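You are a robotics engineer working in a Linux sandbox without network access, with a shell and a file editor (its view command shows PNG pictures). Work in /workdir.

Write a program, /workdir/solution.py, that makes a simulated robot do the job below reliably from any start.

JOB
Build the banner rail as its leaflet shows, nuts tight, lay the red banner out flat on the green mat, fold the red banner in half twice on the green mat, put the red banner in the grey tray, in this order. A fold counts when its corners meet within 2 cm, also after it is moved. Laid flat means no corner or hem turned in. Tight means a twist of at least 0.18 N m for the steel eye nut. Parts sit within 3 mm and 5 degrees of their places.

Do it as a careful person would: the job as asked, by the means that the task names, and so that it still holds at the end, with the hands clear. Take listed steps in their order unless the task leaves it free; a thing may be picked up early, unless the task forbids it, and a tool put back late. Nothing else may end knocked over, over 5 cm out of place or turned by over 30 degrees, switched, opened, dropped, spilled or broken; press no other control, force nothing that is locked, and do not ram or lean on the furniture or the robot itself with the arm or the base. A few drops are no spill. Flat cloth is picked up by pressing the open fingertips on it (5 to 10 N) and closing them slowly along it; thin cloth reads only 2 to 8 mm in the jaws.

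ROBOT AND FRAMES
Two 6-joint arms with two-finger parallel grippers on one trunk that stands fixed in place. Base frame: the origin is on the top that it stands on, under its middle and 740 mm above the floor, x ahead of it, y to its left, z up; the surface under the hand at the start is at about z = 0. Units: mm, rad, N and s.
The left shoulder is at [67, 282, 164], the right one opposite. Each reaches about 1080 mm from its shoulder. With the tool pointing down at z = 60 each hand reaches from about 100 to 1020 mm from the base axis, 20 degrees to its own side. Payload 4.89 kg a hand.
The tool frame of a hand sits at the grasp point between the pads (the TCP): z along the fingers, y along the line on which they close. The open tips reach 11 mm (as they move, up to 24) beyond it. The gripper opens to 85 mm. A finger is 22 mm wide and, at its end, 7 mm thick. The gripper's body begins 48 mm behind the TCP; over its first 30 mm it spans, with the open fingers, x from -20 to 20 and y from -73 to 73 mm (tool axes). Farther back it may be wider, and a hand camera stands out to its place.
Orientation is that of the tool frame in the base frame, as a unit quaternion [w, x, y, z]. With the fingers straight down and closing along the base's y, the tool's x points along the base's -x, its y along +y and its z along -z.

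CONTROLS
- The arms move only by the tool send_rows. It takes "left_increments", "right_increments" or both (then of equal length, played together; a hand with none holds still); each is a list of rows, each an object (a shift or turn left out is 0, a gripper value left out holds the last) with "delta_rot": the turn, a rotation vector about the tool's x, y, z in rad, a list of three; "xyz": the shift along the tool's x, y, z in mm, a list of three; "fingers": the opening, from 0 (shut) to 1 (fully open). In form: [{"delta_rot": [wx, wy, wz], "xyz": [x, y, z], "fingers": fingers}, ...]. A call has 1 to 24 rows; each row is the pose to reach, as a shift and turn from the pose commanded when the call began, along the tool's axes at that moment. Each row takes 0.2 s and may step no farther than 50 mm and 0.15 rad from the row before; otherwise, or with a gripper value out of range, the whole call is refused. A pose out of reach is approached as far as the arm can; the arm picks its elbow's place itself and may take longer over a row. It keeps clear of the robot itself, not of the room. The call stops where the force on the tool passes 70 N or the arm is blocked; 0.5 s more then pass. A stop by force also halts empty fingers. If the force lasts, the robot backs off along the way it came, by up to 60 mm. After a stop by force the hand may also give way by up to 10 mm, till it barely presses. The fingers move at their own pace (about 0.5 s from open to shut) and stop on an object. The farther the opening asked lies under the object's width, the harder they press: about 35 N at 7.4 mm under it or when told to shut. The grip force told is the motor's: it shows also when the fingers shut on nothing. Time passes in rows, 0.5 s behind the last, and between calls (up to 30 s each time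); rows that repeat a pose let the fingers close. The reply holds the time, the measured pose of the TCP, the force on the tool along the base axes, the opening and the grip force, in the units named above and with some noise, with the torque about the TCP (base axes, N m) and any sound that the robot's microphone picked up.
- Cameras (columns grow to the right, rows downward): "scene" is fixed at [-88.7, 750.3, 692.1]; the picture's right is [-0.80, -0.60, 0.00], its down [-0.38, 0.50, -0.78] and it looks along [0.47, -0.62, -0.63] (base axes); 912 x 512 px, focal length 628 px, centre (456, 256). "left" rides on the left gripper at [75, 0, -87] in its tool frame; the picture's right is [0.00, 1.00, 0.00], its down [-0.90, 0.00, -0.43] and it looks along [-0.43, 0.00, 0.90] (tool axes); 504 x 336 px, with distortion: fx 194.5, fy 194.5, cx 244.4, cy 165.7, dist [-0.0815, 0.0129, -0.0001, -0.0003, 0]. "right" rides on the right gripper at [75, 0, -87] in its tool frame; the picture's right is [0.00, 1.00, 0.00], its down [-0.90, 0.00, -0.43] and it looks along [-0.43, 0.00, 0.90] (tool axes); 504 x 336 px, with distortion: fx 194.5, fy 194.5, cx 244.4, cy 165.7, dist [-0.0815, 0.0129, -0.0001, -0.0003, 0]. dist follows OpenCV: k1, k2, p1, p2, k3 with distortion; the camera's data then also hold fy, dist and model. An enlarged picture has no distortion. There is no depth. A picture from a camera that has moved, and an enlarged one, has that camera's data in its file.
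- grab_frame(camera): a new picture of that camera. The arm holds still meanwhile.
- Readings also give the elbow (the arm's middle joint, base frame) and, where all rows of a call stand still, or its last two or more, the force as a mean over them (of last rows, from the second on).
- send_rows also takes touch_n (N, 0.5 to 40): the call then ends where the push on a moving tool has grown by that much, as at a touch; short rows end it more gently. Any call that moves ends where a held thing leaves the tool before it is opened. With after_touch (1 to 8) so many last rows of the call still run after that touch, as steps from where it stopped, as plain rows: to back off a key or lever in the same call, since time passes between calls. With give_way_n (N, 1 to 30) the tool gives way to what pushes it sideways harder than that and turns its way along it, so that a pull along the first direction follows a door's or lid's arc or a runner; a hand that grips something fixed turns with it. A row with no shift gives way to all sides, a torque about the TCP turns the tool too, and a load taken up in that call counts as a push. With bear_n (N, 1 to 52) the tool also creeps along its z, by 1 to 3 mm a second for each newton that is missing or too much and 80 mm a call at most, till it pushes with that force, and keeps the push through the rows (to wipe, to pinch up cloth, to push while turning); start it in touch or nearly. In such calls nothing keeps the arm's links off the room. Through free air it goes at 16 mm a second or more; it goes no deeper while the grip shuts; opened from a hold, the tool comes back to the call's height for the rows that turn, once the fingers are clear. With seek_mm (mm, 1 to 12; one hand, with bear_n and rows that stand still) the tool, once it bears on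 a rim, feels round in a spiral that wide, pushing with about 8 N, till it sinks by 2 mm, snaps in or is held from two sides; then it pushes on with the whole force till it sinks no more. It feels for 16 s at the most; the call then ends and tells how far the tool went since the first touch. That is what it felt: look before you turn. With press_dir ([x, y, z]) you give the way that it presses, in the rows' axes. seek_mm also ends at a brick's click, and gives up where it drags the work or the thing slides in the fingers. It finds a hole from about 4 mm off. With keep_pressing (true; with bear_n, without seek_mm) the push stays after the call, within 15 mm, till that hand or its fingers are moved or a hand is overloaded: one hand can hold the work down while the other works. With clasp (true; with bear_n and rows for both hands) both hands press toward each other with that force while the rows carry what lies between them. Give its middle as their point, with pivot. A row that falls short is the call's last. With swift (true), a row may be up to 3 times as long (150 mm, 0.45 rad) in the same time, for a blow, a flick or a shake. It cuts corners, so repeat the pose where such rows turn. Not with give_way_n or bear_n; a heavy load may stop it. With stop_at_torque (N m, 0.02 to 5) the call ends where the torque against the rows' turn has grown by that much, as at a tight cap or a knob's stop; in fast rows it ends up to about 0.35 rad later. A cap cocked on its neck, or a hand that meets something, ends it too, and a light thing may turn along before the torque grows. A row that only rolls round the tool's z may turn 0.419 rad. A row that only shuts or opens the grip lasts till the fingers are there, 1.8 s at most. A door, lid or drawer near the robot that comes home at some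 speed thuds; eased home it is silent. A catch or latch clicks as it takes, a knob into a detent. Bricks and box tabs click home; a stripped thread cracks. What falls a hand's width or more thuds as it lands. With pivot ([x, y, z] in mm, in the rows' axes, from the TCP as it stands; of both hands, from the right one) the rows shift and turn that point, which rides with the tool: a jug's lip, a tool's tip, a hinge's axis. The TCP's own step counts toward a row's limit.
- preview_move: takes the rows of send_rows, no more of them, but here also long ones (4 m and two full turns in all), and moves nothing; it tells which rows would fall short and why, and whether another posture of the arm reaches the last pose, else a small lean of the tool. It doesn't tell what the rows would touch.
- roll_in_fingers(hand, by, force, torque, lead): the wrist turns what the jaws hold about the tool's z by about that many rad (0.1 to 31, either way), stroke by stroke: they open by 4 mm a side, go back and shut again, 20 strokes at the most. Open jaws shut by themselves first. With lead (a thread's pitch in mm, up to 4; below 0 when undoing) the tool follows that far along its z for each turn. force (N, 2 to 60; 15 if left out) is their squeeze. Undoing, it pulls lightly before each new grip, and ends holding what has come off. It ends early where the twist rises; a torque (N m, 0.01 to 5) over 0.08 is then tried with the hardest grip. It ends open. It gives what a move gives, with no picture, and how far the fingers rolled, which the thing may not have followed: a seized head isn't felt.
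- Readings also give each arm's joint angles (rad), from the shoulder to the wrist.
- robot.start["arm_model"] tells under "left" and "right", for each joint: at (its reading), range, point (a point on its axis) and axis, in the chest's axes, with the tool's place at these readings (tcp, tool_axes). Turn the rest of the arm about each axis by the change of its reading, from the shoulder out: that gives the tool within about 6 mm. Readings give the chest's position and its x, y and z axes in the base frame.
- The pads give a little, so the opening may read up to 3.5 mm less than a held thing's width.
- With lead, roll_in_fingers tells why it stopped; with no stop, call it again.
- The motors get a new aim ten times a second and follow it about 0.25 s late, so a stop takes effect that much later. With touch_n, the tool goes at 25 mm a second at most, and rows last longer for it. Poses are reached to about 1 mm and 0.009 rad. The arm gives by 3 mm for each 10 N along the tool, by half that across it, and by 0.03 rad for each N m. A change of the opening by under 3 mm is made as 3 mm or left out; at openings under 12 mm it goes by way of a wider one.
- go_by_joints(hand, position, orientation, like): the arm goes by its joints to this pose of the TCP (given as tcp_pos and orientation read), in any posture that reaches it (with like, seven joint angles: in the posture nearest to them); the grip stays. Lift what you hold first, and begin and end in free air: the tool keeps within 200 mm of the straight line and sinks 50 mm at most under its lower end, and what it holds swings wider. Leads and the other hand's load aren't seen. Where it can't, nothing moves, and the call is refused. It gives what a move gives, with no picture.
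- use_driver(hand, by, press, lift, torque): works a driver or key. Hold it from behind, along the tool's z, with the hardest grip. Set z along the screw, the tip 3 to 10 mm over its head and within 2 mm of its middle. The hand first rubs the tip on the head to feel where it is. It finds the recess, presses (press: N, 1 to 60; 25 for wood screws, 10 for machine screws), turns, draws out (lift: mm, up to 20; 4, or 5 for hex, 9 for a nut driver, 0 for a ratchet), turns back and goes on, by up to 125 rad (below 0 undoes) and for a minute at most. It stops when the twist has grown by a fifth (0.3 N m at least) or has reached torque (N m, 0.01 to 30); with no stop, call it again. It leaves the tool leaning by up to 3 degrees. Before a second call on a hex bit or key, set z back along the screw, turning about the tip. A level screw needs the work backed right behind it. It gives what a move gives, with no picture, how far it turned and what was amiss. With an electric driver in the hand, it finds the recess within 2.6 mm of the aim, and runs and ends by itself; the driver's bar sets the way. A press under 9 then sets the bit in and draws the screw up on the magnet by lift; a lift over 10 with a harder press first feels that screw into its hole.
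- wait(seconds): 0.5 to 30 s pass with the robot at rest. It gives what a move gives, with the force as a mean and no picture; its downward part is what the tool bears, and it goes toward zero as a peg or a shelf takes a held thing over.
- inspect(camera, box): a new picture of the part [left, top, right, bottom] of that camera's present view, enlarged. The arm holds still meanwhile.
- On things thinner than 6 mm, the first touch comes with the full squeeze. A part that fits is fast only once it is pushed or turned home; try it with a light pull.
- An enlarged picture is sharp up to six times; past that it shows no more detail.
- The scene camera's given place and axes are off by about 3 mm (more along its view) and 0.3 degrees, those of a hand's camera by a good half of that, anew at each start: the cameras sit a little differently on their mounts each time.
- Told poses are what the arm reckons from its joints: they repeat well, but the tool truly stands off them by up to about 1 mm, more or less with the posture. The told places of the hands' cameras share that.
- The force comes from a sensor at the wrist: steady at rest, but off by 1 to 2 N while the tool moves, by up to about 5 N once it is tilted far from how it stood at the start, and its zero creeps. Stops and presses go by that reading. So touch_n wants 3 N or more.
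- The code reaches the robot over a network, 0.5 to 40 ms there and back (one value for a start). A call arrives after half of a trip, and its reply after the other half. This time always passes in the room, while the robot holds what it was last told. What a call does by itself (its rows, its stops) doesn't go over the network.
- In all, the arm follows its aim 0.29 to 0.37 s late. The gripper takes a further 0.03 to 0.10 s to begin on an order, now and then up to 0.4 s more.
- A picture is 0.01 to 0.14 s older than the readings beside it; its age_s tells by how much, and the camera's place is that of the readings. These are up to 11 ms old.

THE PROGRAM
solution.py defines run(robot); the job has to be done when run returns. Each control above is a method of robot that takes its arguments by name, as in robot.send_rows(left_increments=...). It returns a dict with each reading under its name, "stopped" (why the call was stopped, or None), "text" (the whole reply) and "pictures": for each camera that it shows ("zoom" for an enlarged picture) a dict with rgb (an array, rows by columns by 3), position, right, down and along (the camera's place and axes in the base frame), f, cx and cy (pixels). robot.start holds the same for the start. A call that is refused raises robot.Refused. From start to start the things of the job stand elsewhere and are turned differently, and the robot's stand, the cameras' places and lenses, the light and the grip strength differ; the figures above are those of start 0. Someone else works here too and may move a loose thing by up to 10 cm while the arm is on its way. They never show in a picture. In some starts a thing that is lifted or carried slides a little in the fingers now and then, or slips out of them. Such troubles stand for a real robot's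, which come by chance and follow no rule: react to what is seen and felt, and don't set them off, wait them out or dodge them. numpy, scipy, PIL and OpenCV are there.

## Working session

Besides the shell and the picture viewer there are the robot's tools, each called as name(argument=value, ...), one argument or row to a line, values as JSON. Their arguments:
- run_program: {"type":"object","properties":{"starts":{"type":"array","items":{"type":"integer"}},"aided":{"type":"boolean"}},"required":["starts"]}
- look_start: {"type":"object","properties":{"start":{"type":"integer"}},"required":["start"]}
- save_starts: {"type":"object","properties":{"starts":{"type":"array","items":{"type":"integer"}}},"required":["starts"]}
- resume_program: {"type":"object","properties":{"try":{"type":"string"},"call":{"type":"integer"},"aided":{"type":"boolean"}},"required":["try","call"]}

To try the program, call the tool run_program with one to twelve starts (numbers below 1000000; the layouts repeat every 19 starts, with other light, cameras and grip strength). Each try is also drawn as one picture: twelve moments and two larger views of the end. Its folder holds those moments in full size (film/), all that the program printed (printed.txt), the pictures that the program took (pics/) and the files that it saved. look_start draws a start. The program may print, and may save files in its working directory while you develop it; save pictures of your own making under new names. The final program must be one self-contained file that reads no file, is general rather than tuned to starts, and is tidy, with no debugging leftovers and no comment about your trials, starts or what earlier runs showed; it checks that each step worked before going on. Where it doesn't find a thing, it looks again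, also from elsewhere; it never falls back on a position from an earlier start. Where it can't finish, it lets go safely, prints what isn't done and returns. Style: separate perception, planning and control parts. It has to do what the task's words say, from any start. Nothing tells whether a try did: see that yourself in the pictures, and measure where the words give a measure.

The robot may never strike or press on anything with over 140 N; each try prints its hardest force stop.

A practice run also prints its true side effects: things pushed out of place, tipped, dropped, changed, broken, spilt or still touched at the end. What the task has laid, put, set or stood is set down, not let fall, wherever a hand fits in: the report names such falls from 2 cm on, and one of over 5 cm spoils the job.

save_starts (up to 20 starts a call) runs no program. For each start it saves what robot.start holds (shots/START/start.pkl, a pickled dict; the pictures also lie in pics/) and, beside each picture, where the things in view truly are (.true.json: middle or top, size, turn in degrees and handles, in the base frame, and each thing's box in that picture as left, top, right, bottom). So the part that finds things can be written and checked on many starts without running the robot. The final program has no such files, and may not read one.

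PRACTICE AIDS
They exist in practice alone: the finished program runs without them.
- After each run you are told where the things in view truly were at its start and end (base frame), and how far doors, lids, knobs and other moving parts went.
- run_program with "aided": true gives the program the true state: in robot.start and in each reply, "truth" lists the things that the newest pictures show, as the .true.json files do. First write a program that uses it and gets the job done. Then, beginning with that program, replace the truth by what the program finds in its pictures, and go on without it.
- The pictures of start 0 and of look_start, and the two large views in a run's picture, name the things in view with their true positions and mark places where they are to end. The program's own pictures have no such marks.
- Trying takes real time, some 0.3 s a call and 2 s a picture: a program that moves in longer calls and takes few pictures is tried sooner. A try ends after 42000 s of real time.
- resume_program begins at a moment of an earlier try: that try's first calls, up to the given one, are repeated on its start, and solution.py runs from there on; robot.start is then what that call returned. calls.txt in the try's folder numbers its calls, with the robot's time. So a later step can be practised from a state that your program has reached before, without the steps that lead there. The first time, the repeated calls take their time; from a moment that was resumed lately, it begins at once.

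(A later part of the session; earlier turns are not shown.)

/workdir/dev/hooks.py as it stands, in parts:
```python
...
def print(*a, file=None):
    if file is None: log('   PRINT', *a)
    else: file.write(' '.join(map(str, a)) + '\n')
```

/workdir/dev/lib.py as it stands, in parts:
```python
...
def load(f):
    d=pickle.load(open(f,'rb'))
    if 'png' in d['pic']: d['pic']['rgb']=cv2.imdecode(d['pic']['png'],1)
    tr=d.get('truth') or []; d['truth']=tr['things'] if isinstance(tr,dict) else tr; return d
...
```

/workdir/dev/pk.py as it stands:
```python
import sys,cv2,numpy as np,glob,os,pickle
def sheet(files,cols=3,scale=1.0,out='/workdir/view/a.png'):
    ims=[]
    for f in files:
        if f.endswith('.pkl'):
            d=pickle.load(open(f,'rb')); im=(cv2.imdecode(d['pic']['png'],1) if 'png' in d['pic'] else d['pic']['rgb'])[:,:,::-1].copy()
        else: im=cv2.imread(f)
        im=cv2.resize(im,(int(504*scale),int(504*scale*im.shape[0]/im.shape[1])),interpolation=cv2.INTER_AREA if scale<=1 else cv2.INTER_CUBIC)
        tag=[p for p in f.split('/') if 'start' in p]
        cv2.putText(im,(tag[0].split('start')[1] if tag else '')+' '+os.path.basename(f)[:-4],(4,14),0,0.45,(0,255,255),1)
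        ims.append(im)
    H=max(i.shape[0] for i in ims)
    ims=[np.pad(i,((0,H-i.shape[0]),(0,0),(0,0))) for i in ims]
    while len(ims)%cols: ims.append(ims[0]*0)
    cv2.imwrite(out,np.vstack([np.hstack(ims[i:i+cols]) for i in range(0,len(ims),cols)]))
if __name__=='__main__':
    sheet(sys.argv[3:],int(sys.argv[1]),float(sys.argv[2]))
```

run_program(
  starts=[2036,2037,2038,2039,2040,2041,2042,2043,2044,2045,2046,2047],
)

```text
start 2036: the program ran to its end; ended at 715 s after 435 calls; force stops 0; side effects: none; picture: runs/103_start2036/film.png
truly, at the start (base frame, mm): black clamp strip middle [281.0, 273.0, 5.0], turned -8.0 degrees; white nylon spacer middle [319.0, 386.0, 5.0], turned -124.0 degrees; white nylon spacer middle [305.0, 342.0, 5.0], turned -88.0 degrees; steel eye nut middle [383.0, 407.0, 8.0], turned 104.0 degrees; steel eye nut middle [250.0, 381.0, 8.0], turned 20.0 degrees; red banner middle [312.0, -154.0, 25.0], its own corners [[256.0, -279.0, 4.0], [343.0, -218.0, 4.0], [473.0, -159.0, 4.0], [303.0, -81.0, 16.0]], 25% lying open; grey tray top [424.0, -590.0, 4.0], turned -95.0 degrees; banner rail leaflet middle [599.0, 197.0, 133.0], turned -90.0 degrees; banner rail middle [322.0, 185.0, 29.0], turned 0.0 degrees
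truly, at the end (base frame, mm): black clamp strip middle [323.0, 185.0, 28.0], turned 0.0 degrees; white nylon spacer middle [437.0, 185.0, 38.0], turned -177.0 degrees; white nylon spacer middle [208.0, 185.0, 38.0], turned -159.0 degrees; steel eye nut middle [437.0, 185.0, 63.0], turned -5.0 degrees; steel eye nut middle [207.0, 185.0, 63.0], turned 2.0 degrees; red banner middle [457.0, -601.0, 8.0], its own corners [[565.0, -657.0, 7.0], [559.0, -662.0, 8.0], [566.0, -653.0, 9.0], [565.0, -659.0, 5.0]], 26% lying open; green mat top [322.0, -150.0, 3.0], turned -90.0 degrees; grey tray top [424.0, -590.0, 4.0], turned -95.0 degrees; banner rail middle [322.0, 185.0, 29.0], turned 0.0 degrees; grey tray middle [424.0, -590.0, 18.0], turned -95.0 degrees; banner rail leaflet middle [599.0, 197.0, 133.0], turned -90.0 degrees
trying again: the fingers did not get the banner
trying again: the fingers did not get the banner
done: the rail is built and the banner lies folded in the tray

start 2037: the program ran to its end; ended at 396 s after 352 calls; force stops 0; side effects: none; picture: runs/103_start2037/film.png
truly, at the start (base frame, mm): black clamp strip middle [284.0, 264.0, 5.0], turned 1.0 degrees; white nylon spacer middle [188.0, 314.0, 5.0], turned 52.0 degrees; white nylon spacer middle [377.0, 425.0, 5.0], turned -130.0 degrees; steel eye nut middle [263.0, 392.0, 8.0], turned 166.0 degrees; steel eye nut middle [450.0, 377.0, 8.0], turned 155.0 degrees; red banner middle [323.0, -114.0, 22.0], its own corners [[215.0, -198.0, 4.0], [311.0, -188.0, 4.0], [486.0, -181.0, 4.0], [342.0, -17.0, 4.0]], 33% lying open; banner rail leaflet middle [600.0, 178.0, 133.0], turned -91.0 degrees; banner rail middle [322.0, 185.0, 29.0], turned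 0.0 degrees
truly, at the end (base frame, mm): black clamp strip middle [322.0, 186.0, 29.0], turned 0.0 degrees; white nylon spacer middle [208.0, 185.0, 38.0], turned -89.0 degrees; white nylon spacer middle [437.0, 186.0, 38.0], turned 174.0 degrees; steel eye nut middle [211.0, 105.0, 11.0], turned -137.0 degrees; steel eye nut middle [198.0, 144.0, 9.0], turned -148.0 degrees; red banner middle [323.0, -114.0, 22.0], its own corners [[215.0, -198.0, 4.0], [311.0, -188.0, 4.0], [486.0, -181.0, 4.0], [342.0, -17.0, 4.0]], 33% lying open; grey tray top [346.0, -604.0, 4.0], turned -77.0 degrees; banner rail middle [322.0, 185.0, 29.0], turned 0.0 degrees; banner rail leaflet middle [600.0, 178.0, 133.0], turned -91.0 degrees
trying again: the lying nut slipped
trying again: a move was cut short: stopped in row 8 (right hand): the held thing left the tool; the commanded pose is now the measured one
trying again: the standing nut slipped
trying again: a move was cut short: stopped in row 6 (right hand): the held thing left the tool; the commanded pose is now the measured one
trying again: the fingers missed the lying nut
trying again: the fingers missed the lying nut
trying again: the lying nut is no longer where it was seen
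trying again: the lying nut is no longer where it was seen
trying again: the lying nut is no longer where it was seen
trying again: the fingers missed the lying nut
trying again: the lying nut is no longer where it was seen
trying again: the lying nut is no longer where it was seen
not done: the rail, and laying out, folding and putting away the banner (an eye nut is not tight)

start 2038: the program ran to its end; ended at 638 s after 379 calls; force stops 0; side effects: none; picture: runs/103_start2038/film.png
truly, at the start (base frame, mm): black clamp strip middle [384.0, 306.0, 5.0], turned 0.0 degrees; white nylon spacer middle [284.0, 445.0, 5.0], turned 137.0 degrees; white nylon spacer middle [442.0, 401.0, 5.0], turned 87.0 degrees; steel eye nut middle [171.0, 362.0, 8.0], turned -104.0 degrees; steel eye nut middle [281.0, 382.0, 8.0], turned -63.0 degrees; red banner middle [353.0, -125.0, 26.0], its own corners [[233.0, -179.0, 4.0], [344.0, -186.0, 4.0], [462.0, -229.0, 18.0], [304.0, -120.0, 53.0]], 21% lying open; green mat top [372.0, -100.0, 3.0], turned -90.0 degrees; grey tray top [332.0, -533.0, 4.0], turned -93.0 degrees; banner rail leaflet middle [648.0, 210.0, 133.0], turned -90.0 degrees; banner rail middle [372.0, 235.0, 29.0], turned 0.0 degrees
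truly, at the end (base frame, mm): black clamp strip middle [372.0, 235.0, 28.0], turned 0.0 degrees; white nylon spacer middle [487.0, 234.0, 38.0], turned 75.0 degrees; white nylon spacer middle [257.0, 235.0, 38.0], turned 36.0 degrees; steel eye nut middle [487.0, 234.0, 63.0], turned -1.0 degrees; steel eye nut middle [257.0, 236.0, 63.0], turned 1.0 degrees; red banner middle [360.0, -538.0, 9.0], its own corners [[458.0, -610.0, 7.0], [442.0, -599.0, 28.0], [462.0, -598.0, 29.0], [458.0, -611.0, 5.0]], 26% lying open; green mat top [372.0, -100.0, 3.0], turned -90.0 degrees; grey tray top [332.0, -533.0, 4.0], turned -93.0 degrees; banner rail middle [372.0, 235.0, 29.0], turned 0.0 degrees; grey tray middle [332.0, -533.0, 18.0], turned -93.0 degrees; banner rail leaflet middle [648.0, 210.0, 133.0], turned -90.0 degrees
done: the rail is built and the banner lies folded in the tray

start 2039: the program ran to its end; ended at 831 s after 662 calls; force stops 0; side effects: none; picture: runs/103_start2039/film.png
truly, at the start (base frame, mm): black clamp strip middle [307.0, 479.0, 5.0], turned 5.0 degrees; white nylon spacer middle [198.0, 357.0, 5.0], turned -131.0 degrees; white nylon spacer middle [392.0, 359.0, 5.0], turned -49.0 degrees; steel eye nut middle [495.0, 335.0, 8.0], turned 146.0 degrees; steel eye nut middle [453.0, 406.0, 8.0], turned 52.0 degrees; red banner middle [347.0, -101.0, 27.0], its own corners [[226.0, -152.0, 4.0], [336.0, -159.0, 4.0], [480.0, -197.0, 12.0], [363.0, -36.0, 52.0]], 23% lying open; green mat top [372.0, -50.0, 3.0], turned -90.0 degrees
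truly, at the end (base frame, mm): black clamp strip middle [372.0, 284.0, 28.0], turned 0.0 degrees; white nylon spacer middle [487.0, 284.0, 38.0], turned 75.0 degrees; white nylon spacer middle [258.0, 284.0, 38.0], turned -139.0 degrees; steel eye nut middle [257.0, 285.0, 63.0], turned -179.0 degrees; steel eye nut middle [374.0, 166.0, 23.0], turned 0.0 degrees; red banner middle [347.0, -101.0, 27.0], its own corners [[226.0, -152.0, 4.0], [336.0, -159.0, 4.0], [480.0, -197.0, 12.0], [363.0, -36.0, 52.0]], 23% lying open; green mat top [372.0, -50.0, 3.0], turned -90.0 degrees; banner rail middle [372.0, 284.0, 29.0], turned 0.0 degrees; banner rail leaflet middle [644.0, 250.0, 133.0], turned -90.0 degrees
trying again: a move was cut short: stopped in row 5 (right hand): the held thing left the tool; the commanded pose is now the measured one
trying again: a move was cut short: stopped in row 6 (right hand): the held thing left the tool; the commanded pose is now the measured one
trying again: the fingers missed the standing nut
trying again: the standing nut is no longer where it was seen
trying again: the standing nut has slid in the fingers
trying again: no standing nut is in the hand
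trying again: no standing nut is in the hand
trying again: no standing nut is in the hand
trying again: no standing nut is in the hand
trying again: no standing nut is in the hand
trying again: no standing nut is in the hand
trying again: no standing nut is in the hand
trying again: no standing nut is in the hand
not done: the rail, and laying out, folding and putting away the banner (an eye nut is not tight)

start 2040: the program ran to its end; ended at 1012 s after 651 calls; force stops 1, the hardest at 82 N; side effects: none; picture: runs/103_start2040/film.png
truly, at the start (base frame, mm): black clamp strip middle [291.0, 327.0, 5.0], turned -10.0 degrees; white nylon spacer middle [506.0, 321.0, 5.0], turned -42.0 degrees; white nylon spacer middle [386.0, 446.0, 5.0], turned -62.0 degrees; steel eye nut middle [317.0, 457.0, 8.0], turned -10.0 degrees; steel eye nut middle [453.0, 474.0, 8.0], turned 43.0 degrees; red banner middle [330.0, -58.0, 24.0], its own corners [[265.0, -158.0, 4.0], [351.0, -159.0, 4.0], [498.0, -65.0, 10.0], [323.0, 27.0, 30.0]], 23% lying open; green mat top [372.0, -100.0, 3.0], turned -90.0 degrees; grey tray top [389.0, -511.0, 4.0], turned -88.0 degrees; banner rail leaflet middle [644.0, 200.0, 133.0], turned -90.0 degrees; banner rail middle [372.0, 235.0, 29.0], turned 0.0 degrees
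truly, at the end (base frame, mm): black clamp strip middle [372.0, 235.0, 28.0], turned 0.0 degrees; white nylon spacer middle [257.0, 235.0, 38.0], turned -88.0 degrees; white nylon spacer middle [487.0, 235.0, 38.0], turned -107.0 degrees; steel eye nut middle [257.0, 235.0, 63.0], turned 2.0 degrees; steel eye nut middle [487.0, 235.0, 63.0], turned -3.0 degrees; red banner middle [420.0, -511.0, 9.0], its own corners [[523.0, -573.0, 17.0], [526.0, -570.0, 5.0], [529.0, -570.0, 7.0], [518.0, -576.0, 6.0]], 27% lying open; green mat top [372.0, -100.0, 3.0], turned -90.0 degrees; grey tray top [389.0, -511.0, 4.0], turned -88.0 degrees; banner rail middle [372.0, 235.0, 29.0], turned 0.0 degrees; grey tray middle [389.0, -511.0, 18.0], turned -88.0 degrees; banner rail leaflet middle [654.0, 197.0, 133.0], turned -90.0 degrees
trying again: the strip did not go on
done: the rail is built and the banner lies folded in the tray

start 2041: the program ran to its end; ended at 884 s after 548 calls; force stops 1, the hardest at 87 N; side effects: none; picture: runs/103_start2041/film.png
truly, at the start (base frame, mm): black clamp strip middle [250.0, 261.0, 5.0], turned 8.0 degrees; white nylon spacer middle [261.0, 424.0, 5.0], turned 77.0 degrees; steel eye nut middle [275.0, 364.0, 8.0], turned -162.0 degrees; steel eye nut middle [355.0, 340.0, 8.0], turned 119.0 degrees; red banner middle [389.0, -202.0, 25.0], its own corners [[265.0, -253.0, 4.0], [371.0, -257.0, 4.0], [490.0, -324.0, 4.0], [447.0, -146.0, 5.0]], 25% lying open; green mat top [322.0, -150.0, 3.0], turned -90.0 degrees; grey tray top [380.0, -557.0, 4.0], turned -87.0 degrees; banner rail leaflet middle [594.0, 150.0, 133.0], turned -90.0 degrees; banner rail middle [322.0, 185.0, 29.0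], turned 0.0 degrees
truly, at the end (base frame, mm): black clamp strip middle [322.0, 185.0, 28.0], turned 0.0 degrees; white nylon spacer middle [437.0, 185.0, 38.0], turned 12.0 degrees; steel eye nut middle [437.0, 185.0, 63.0], turned -177.0 degrees; steel eye nut middle [207.0, 186.0, 63.0], turned -176.0 degrees; red banner middle [414.0, -556.0, 8.0], its own corners [[526.0, -612.0, 7.0], [516.0, -611.0, 17.0], [522.0, -605.0, 18.0], [525.0, -607.0, 6.0]], 26% lying open; green mat top [322.0, -150.0, 3.0], turned -90.0 degrees; grey tray top [380.0, -557.0, 4.0], turned -87.0 degrees; banner rail middle [322.0, 185.0, 29.0], turned 0.0 degrees; grey tray middle [380.0, -557.0, 18.0], turned -87.0 degrees; banner rail leaflet middle [594.0, 150.0, 133.0], turned -90.0 degrees
trying again: the lying nut slipped
trying again: a move was cut short: stopped in row 6 (right hand): the held thing left the tool; the commanded pose is now the measured one
trying again: a move was cut short: stopped in row 6 (right hand): the held thing left the tool; the commanded pose is now the measured one
trying again: the banner slipped out of the left hand
done: the rail is built and the banner lies folded in the tray

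start 2042: the program ran to its end; ended at 613 s after 389 calls; force stops 0; side effects: none; picture: runs/103_start2042/film.png
truly, at the start (base frame, mm): black clamp strip middle [335.0, 309.0, 5.0], turned 5.0 degrees; white nylon spacer middle [228.0, 432.0, 5.0], turned 68.0 degrees; white nylon spacer middle [340.0, 411.0, 5.0], turned 73.0 degrees; steel eye nut middle [478.0, 378.0, 8.0], turned -180.0 degrees; steel eye nut middle [388.0, 449.0, 8.0], turned -36.0 degrees; red banner middle [359.0, -37.0, 25.0], its own corners [[294.0, -137.0, 4.0], [380.0, -95.0, 4.0], [520.0, -39.0, 22.0], [330.0, -47.0, 69.0]], 22% lying open; green mat top [372.0, -100.0, 3.0], turned -90.0 degrees; grey tray top [382.0, -515.0, 4.0], turned -91.0 degrees; banner rail leaflet middle [644.0, 200.0, 133.0], turned -90.0 degrees; banner rail middle [372.0, 235.0, 29.0], turned 0.0 degrees
truly, at the end (base frame, mm): black clamp strip middle [372.0, 235.0, 28.0], turned 0.0 degrees; white nylon spacer middle [486.0, 235.0, 38.0], turned -98.0 degrees; white nylon spacer middle [257.0, 236.0, 38.0], turned 12.0 degrees; steel eye nut middle [256.0, 236.0, 63.0], turned -1.0 degrees; steel eye nut middle [486.0, 235.0, 63.0], turned 2.0 degrees; red banner middle [412.0, -518.0, 8.0], its own corners [[519.0, -575.0, 12.0], [516.0, -582.0, 5.0], [516.0, -584.0, 7.0], [513.0, -582.0, 11.0]], 26% lying open; green mat top [372.0, -100.0, 3.0], turned -90.0 degrees; grey tray top [382.0, -515.0, 4.0], turned -91.0 degrees; banner rail middle [372.0, 235.0, 29.0], turned 0.0 degrees; grey tray middle [382.0, -515.0, 18.0], turned -91.0 degrees; banner rail leaflet middle [644.0, 200.0, 133.0], turned -90.0 degrees
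trying again: a move was cut short: stopped in row 3 (right hand): the held thing left the tool; the commanded pose is now the measured one
done: the rail is built and the banner lies folded in the tray

start 2043: the program ran to its end; ended at 651 s after 401 calls; force stops 0; side effects: none; picture: runs/103_start2043/film.png
truly, at the start (base frame, mm): black clamp strip middle [373.0, 311.0, 5.0], turned -3.0 degrees; white nylon spacer middle [296.0, 388.0, 5.0], turned -124.0 degrees; white nylon spacer middle [523.0, 387.0, 5.0], turned 88.0 degrees; steel eye nut middle [79.0, 264.0, 8.0], turned -94.0 degrees; steel eye nut middle [383.0, 373.0, 8.0], turned -99.0 degrees; red banner middle [320.0, -47.0, 24.0], its own corners [[256.0, -169.0, 4.0], [353.0, -109.0, 8.0], [435.0, -65.0, 4.0], [280.0, 10.0, 51.0]], 22% lying open; green mat top [372.0, -100.0, 3.0], turned -90.0 degrees; grey tray top [331.0, -548.0, 4.0], turned -96.0 degrees; banner rail leaflet middle [646.0, 218.0, 133.0], turned -89.0 degrees; banner rail middle [372.0, 235.0, 29.0], turned 0.0 degrees
truly, at the end (base frame, mm): black clamp strip middle [372.0, 235.0, 28.0], turned 0.0 degrees; white nylon spacer middle [257.0, 235.0, 38.0], turned -179.0 degrees; white nylon spacer middle [487.0, 235.0, 38.0], turned 42.0 degrees; steel eye nut middle [257.0, 235.0, 63.0], turned 1.0 degrees; steel eye nut middle [487.0, 235.0, 63.0], turned -2.0 degrees; red banner middle [350.0, -549.0, 10.0], its own corners [[441.0, -629.0, 8.0], [440.0, -626.0, 5.0], [442.0, -631.0, 7.0], [436.0, -631.0, 8.0]], 25% lying open; green mat top [372.0, -100.0, 3.0], turned -90.0 degrees; grey tray top [331.0, -548.0, 4.0], turned -96.0 degrees; banner rail middle [372.0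, 235.0, 29.0], turned 0.0 degrees; grey tray middle [331.0, -548.0, 18.0], turned -96.0 degrees; banner rail leaflet middle [646.0, 218.0, 133.0], turned -89.0 degrees
done: the rail is built and the banner lies folded in the tray

start 2044: the program ran to its end; ended at 766 s after 504 calls; force stops 0; side effects: none; picture: runs/103_start2044/film.png
truly, at the start (base frame, mm): black clamp strip middle [342.0, 320.0, 5.0], turned 4.0 degrees; white nylon spacer middle [219.0, 421.0, 5.0], turned -105.0 degrees; white nylon spacer middle [376.0, 406.0, 5.0], turned -48.0 degrees; steel eye nut middle [328.0, 385.0, 8.0], turned 74.0 degrees; steel eye nut middle [450.0, 418.0, 8.0], turned -160.0 degrees; red banner middle [399.0, -164.0, 27.0], its own corners [[323.0, -252.0, 4.0], [410.0, -221.0, 4.0], [537.0, -193.0, 4.0], [370.0, -95.0, 33.0]], 21% lying open; green mat top [372.0, -100.0, 3.0], turned -90.0 degrees; grey tray top [443.0, -546.0, 4.0], turned -91.0 degrees; banner rail leaflet middle [644.0, 200.0, 133.0], turned -90.0 degrees; banner rail middle [372.0, 235.0, 29.0], turned 0.0 degrees
truly, at the end (base frame, mm): black clamp strip middle [372.0, 235.0, 28.0], turned 0.0 degrees; white nylon spacer middle [257.0, 236.0, 38.0], turned -106.0 degrees; steel eye nut middle [257.0, 236.0, 63.0], turned 3.0 degrees; steel eye nut middle [487.0, 235.0, 63.0], turned 1.0 degrees; red banner middle [470.0, -545.0, 10.0], its own corners [[579.0, -600.0, 11.0], [574.0, -605.0, 5.0], [575.0, -604.0, 6.0], [569.0, -610.0, 11.0]], 25% lying open; green mat top [372.0, -100.0, 3.0], turned -90.0 degrees; grey tray top [443.0, -546.0, 4.0], turned -91.0 degrees; banner rail middle [372.0, 235.0, 29.0], turned 0.0 degrees;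 grey tray middle [443.0, -546.0, 18.0], turned -91.0 degrees; banner rail leaflet middle [644.0, 200.0, 133.0], turned -90.0 degrees
trying again: the strip slipped
trying again: the fingers missed the flat spacer
trying again: the flat spacer is no longer where it was seen
trying again: the standing nut has slid in the fingers
trying again: the standing nut has slid in the fingers
trying again: a move was cut short: stopped in row 4 (right hand): the held thing left the tool; the commanded pose is now the measured one
done: the rail is built and the banner lies folded in the tray

start 2045: the program ran to its end; ended at 558 s after 336 calls; force stops 0; side effects: none; picture: runs/103_start2045/film.png
truly, at the start (base frame, mm): black clamp strip middle [364.0, 271.0, 5.0], turned -1.0 degrees; white nylon spacer middle [446.0, 372.0, 5.0], turned 63.0 degrees; white nylon spacer middle [176.0, 391.0, 5.0], turned -85.0 degrees; steel eye nut middle [37.0, 172.0, 8.0], turned -7.0 degrees; steel eye nut middle [375.0, 348.0, 8.0], turned 125.0 degrees; red banner middle [367.0, -94.0, 25.0], its own corners [[288.0, -198.0, 4.0], [391.0, -157.0, 4.0], [525.0, -120.0, 6.0], [369.0, -22.0, 29.0]], 23% lying open; green mat top [372.0, -150.0, 3.0], turned -90.0 degrees; grey tray top [401.0, -581.0, 4.0], turned -84.0 degrees; banner rail leaflet middle [644.0, 150.0, 133.0], turned -90.0 degrees; banner rail middle [372.0, 185.0, 29.0], turned 0.0 degrees
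truly, at the end (base frame, mm): black clamp strip middle [372.0, 185.0, 28.0], turned 0.0 degrees; white nylon spacer middle [257.0, 186.0, 38.0], turned -3.0 degrees; steel eye nut middle [256.0, 186.0, 63.0], turned 3.0 degrees; steel eye nut middle [486.0, 185.0, 63.0], turned 3.0 degrees; red banner middle [427.0, -579.0, 9.0], its own corners [[543.0, -621.0, 10.0], [541.0, -618.0, 5.0], [542.0, -622.0, 7.0], [538.0, -627.0, 7.0]], 26% lying open; green mat top [372.0, -150.0, 3.0], turned -90.0 degrees; grey tray top [401.0, -581.0, 4.0], turned -84.0 degrees; banner rail middle [372.0, 186.0, 29.0], turned 0.0 degrees; grey tray middle [401.0, -581.0, 18.0], turned -84.0 degrees; banner rail leaflet middle [644.0, 150.0, 133.0], turned -90.0 degrees
done: the rail is built and the banner lies folded in the tray

start 2046: the program ran to its end; ended at 538 s after 327 calls; force stops 0; side effects: none; picture: runs/103_start2046/film.png
truly, at the start (base frame, mm): black clamp strip middle [297.0, 254.0, 5.0], turned 179.0 degrees; white nylon spacer middle [365.0, 319.0, 5.0], turned 155.0 degrees; steel eye nut middle [259.0, 411.0, 8.0], turned 128.0 degrees; red banner middle [314.0, -169.0, 24.0], its own corners [[216.0, -249.0, 4.0], [309.0, -219.0, 4.0], [466.0, -239.0, 4.0], [333.0, -106.0, 39.0]], 24% lying open; green mat top [322.0, -150.0, 3.0], turned -90.0 degrees; grey tray top [319.0, -582.0, 4.0], turned -82.0 degrees; banner rail leaflet middle [594.0, 150.0, 133.0], turned -90.0 degrees; banner rail middle [322.0, 185.0, 29.0], turned 0.0 degrees
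truly, at the end (base frame, mm): black clamp strip middle [322.0, 185.0, 28.0], turned 180.0 degrees; white nylon spacer middle [206.0, 185.0, 38.0], turned 82.0 degrees; steel eye nut middle [206.0, 186.0, 63.0], turned 1.0 degrees; red banner middle [348.0, -582.0, 8.0], its own corners [[460.0, -628.0, 9.0], [459.0, -633.0, 5.0], [459.0, -634.0, 7.0], [456.0, -633.0, 8.0]], 26% lying open; green mat top [322.0, -150.0, 3.0], turned -90.0 degrees; grey tray top [319.0, -582.0, 4.0], turned -82.0 degrees; banner rail middle [322.0, 185.0, 29.0], turned 0.0 degrees; grey tray middle [319.0, -582.0, 18.0], turned -82.0 degrees; banner rail leaflet middle [594.0, 150.0, 133.0], turned -90.0 degrees
done: the rail is built and the banner lies folded in the tray

start 2047: the program ran to its end; ended at 610 s after 390 calls; force stops 0; side effects: none; picture: runs/103_start2047/film.png
truly, at the start (base frame, mm): black clamp strip middle [323.0, 244.0, 5.0], turned -1.0 degrees; white nylon spacer middle [378.0, 402.0, 5.0], turned -44.0 degrees; steel eye nut middle [282.0, 403.0, 8.0], turned 101.0 degrees; steel eye nut middle [423.0, 355.0, 8.0], turned 171.0 degrees; red banner middle [326.0, -177.0, 23.0], its own corners [[211.0, -254.0, 4.0], [317.0, -257.0, 4.0], [479.0, -253.0, 4.0], [343.0, -102.0, 4.0]], 31% lying open; green mat top [322.0, -150.0, 3.0], turned -90.0 degrees; grey tray top [358.0, -594.0, 4.0], turned -96.0 degrees; banner rail leaflet middle [594.0, 150.0, 133.0], turned -90.0 degrees; banner rail middle [322.0, 185.0, 29.0], turned 0.0 degrees
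truly, at the end (base frame, mm): black clamp strip middle [323.0, 185.0, 28.0], turned 0.0 degrees; white nylon spacer middle [438.0, 185.0, 38.0], turned -109.0 degrees; steel eye nut middle [207.0, 186.0, 63.0], turned 1.0 degrees; steel eye nut middle [437.0, 185.0, 63.0], turned -179.0 degrees; red banner middle [385.0, -602.0, 8.0], its own corners [[491.0, -660.0, 10.0], [485.0, -669.0, 5.0], [488.0, -667.0, 6.0], [486.0, -670.0, 9.0]], 26% lying open; green mat top [322.0, -150.0, 3.0], turned -90.0 degrees; grey tray top [358.0, -594.0, 4.0], turned -96.0 degrees; banner rail middle [322.0, 185.0, 29.0], turned 0.0 degrees; grey tray middle [358.0, -594.0, 18.0], turned -96.0 degrees; banner rail leaflet middle [594.0, 150.0, 133.0], turned -90.0 degrees
trying again: a move was cut short: stopped in row 5 (right hand): the held thing left the tool; the commanded pose is now the measured one
trying again: the fingers missed the standing nut
trying again: the standing nut is no longer where it was seen
trying again: the standing nut has slid in the fingers
done: the rail is built and the banner lies folded in the tray
```

```bash
cd /workdir; ls runs/103_start2039; ls runs/103_start2039/pics | tail -12; tail -32 runs/103_start2039/calls.txt | cut -c1-150
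```

```text
calls.txt
film
film.png
pics
printed.txt
solution.py
657_zoom.json
657_zoom.png
667_zoom.json
667_zoom.png
670_zoom.json
670_zoom.png
682_zoom.json
682_zoom.png
693_zoom.json
693_zoom.png
704_zoom.json
704_zoom.png
631 795.9 s send_rows
632 797.0 s send_rows
633 798.0 s send_rows
634 799.4 s send_rows
635 801.1 s send_rows
636 802.1 s send_rows
637 803.2 s send_rows
638 803.3 s preview_move
639 804.4 s send_rows
640 804.4 s inspect
641 806.2 s send_rows
642 808.4 s send_rows
643 809.5 s send_rows
644 810.5 s send_rows
645 811.9 s send_rows
646 813.5 s send_rows
647 814.6 s send_rows
648 815.7 s send_rows
649 815.8 s preview_move
650 816.9 s send_rows
651 816.9 s inspect
652 818.8 s send_rows
653 820.9 s send_rows
654 822.0 s send_rows
655 823.1 s send_rows
656 824.4 s send_rows
657 826.1 s send_rows
658 827.2 s send_rows
659 828.3 s send_rows
660 829.4 s send_rows
661 830.3 s send_rows
662 831.2 s send_rows
```

View /workdir/runs/103_start2039/film.png

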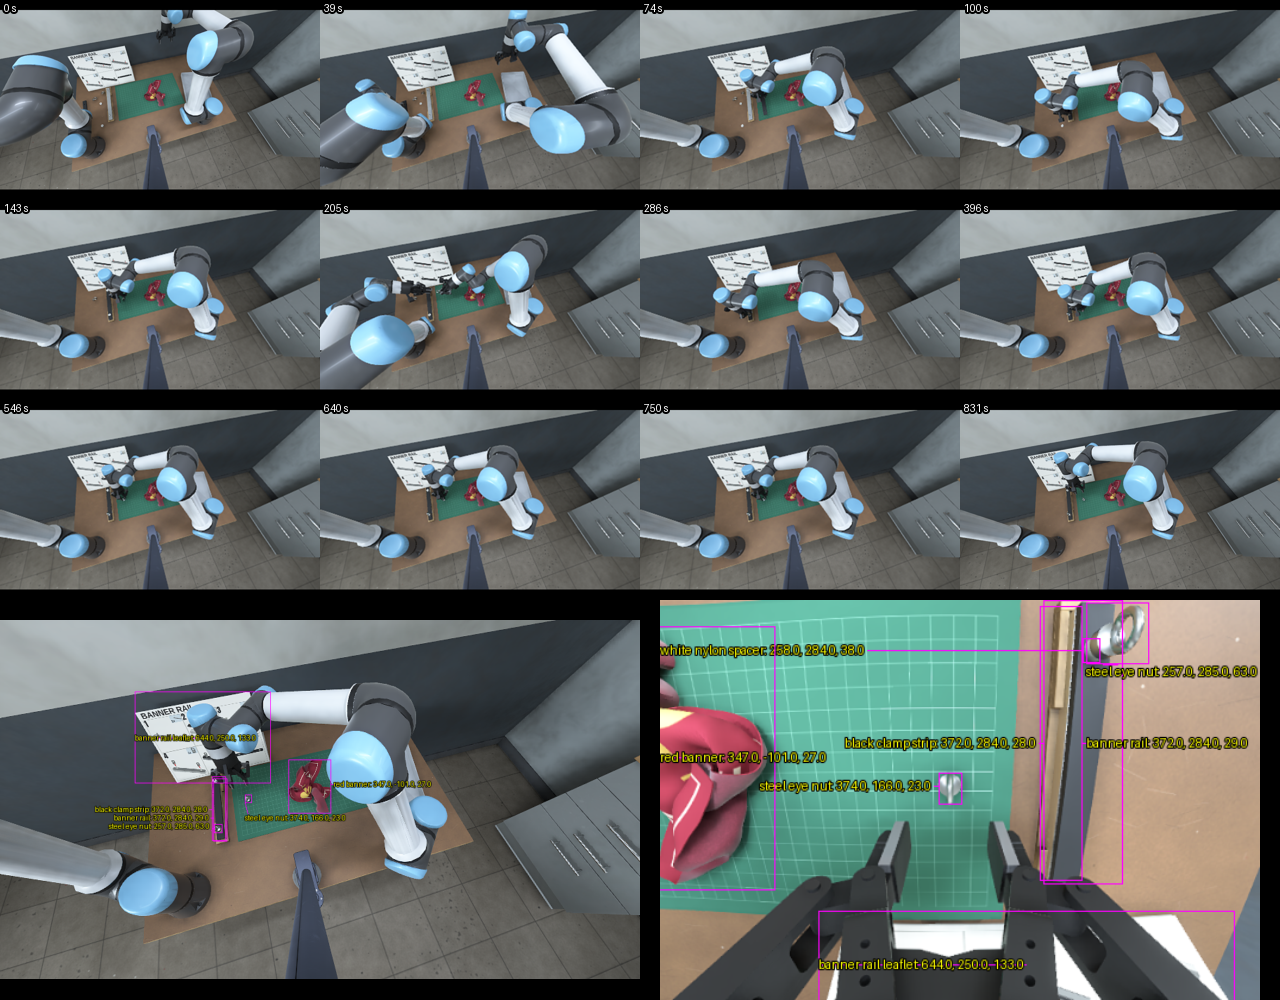

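```bash
cd /workdir; python - <<'E'
import json,glob,numpy as np
np.set_printoptions(precision=2,suppress=True)
for f in sorted(glob.glob('runs/103_start2039/pics/*_zoom.json'))[-62:-22]:
    d=json.load(open(f)); print(f[-13:-10],np.array(d['position']),np.array(d['along']),end=' | ')
E
echo; R=runs/103_start2037; ls $R/pics/*zoom.png | wc -l; python dev/pk.py 6 0.5 $(ls $R/pics/*zoom.png | tail -54)
```

```text
204 [297.8 166.3 186.5] [ 0.43  0.   -0.9 ] | 209 [298.7 165.4 131.2] [ 0.43 -0.   -0.9 ] | 212 [331.3 291.6 189.5] [-0.43 -0.05 -0.9 ] | 257 [432.  285.3 203.1] [ 0.43  0.   -0.9 ] | 260 [483.5 342.1 165.7] [-0.27  0.42 -0.87] | 270 [431.5 282.9 202.7] [ 0.43 -0.   -0.9 ] | 272 [374.8 168.7 447.6] [ 0.43  0.   -0.9 ] | 273 [374.9 168.7 447.5] [ 0.43 -0.   -0.9 ] | 274 [374.9 168.8 447.5] [ 0.43 -0.   -0.9 ] | 275 [375.  168.9 447.4] [ 0.43 -0.   -0.9 ] | 278 [448.6 361.8 167. ] [-0.35  0.25 -0.9 ] | 298 [297.5 166.3 185.9] [ 0.43 -0.   -0.9 ] | 306 [432.  283.4 203.3] [ 0.43 -0.   -0.9 ] | 309 [293.2 166.7 186.1] [ 0.43  0.   -0.9 ] | 311 [432.5 283.3 203. ] [ 0.43 -0.01 -0.9 ] | 313 [374.  169.7 447. ] [ 0.43 -0.   -0.9 ] | 314 [374.1 169.7 447. ] [ 0.43 -0.   -0.9 ] | 315 [374.1 169.8 446.9] [ 0.43 -0.   -0.9 ] | 316 [374.1 169.9 446.9] [ 0.43 -0.   -0.9 ] | 319 [203.6 188.  185.5] [ 0.43  0.01 -0.9 ] | 324 [204.7 190.2 130.8] [ 0.43  0.01 -0.9 ] | 327 [562.1 290.8 190.1] [-0.43 -0.04 -0.9 ] | 333 [431.9 283.1 202.6] [ 0.43 -0.   -0.9 ] | 336 [330.8 165.9 199.7] [ 0.24 -0.   -0.97] | 348 [332.  165.7 200.2] [ 0.24 -0.   -0.97] | 359 [331.3 166.1 199.6] [ 0.24 -0.01 -0.97] | 371 [331.8 165.8 200.1] [ 0.24 -0.   -0.97] | 381 [431.9 284.  203.3] [ 0.42 -0.   -0.91] | 384 [331.4 165.2 199.5] [ 0.24  0.   -0.97] | 396 [332.  165.7 200.3] [ 0.24 -0.   -0.97] | 407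 [331.6 166.5 200.1] [ 0.24 -0.   -0.97] | 419 [331.5 165.6 200.1] [ 0.24 -0.   -0.97] | 429 [432.7 283.1 203.8] [ 0.43 -0.   -0.9 ] | 432 [330.7 166.5 199.2] [ 0.25 -0.01 -0.97] | 444 [331.4 166.  200.1] [ 0.24  0.   -0.97] | 455 [331.  165.6 200. ] [ 0.24 -0.   -0.97] | 467 [331.6 166.6 200.3] [ 0.24 -0.   -0.97] | 477 [432.5 283.2 203.1] [ 0.42  0.   -0.91] | 480 [331.4 164.9 199.5] [ 0.25  0.   -0.97] | 492 [332.  165.9 200. ] [ 0.24 -0.   -0.97] | 
129
```

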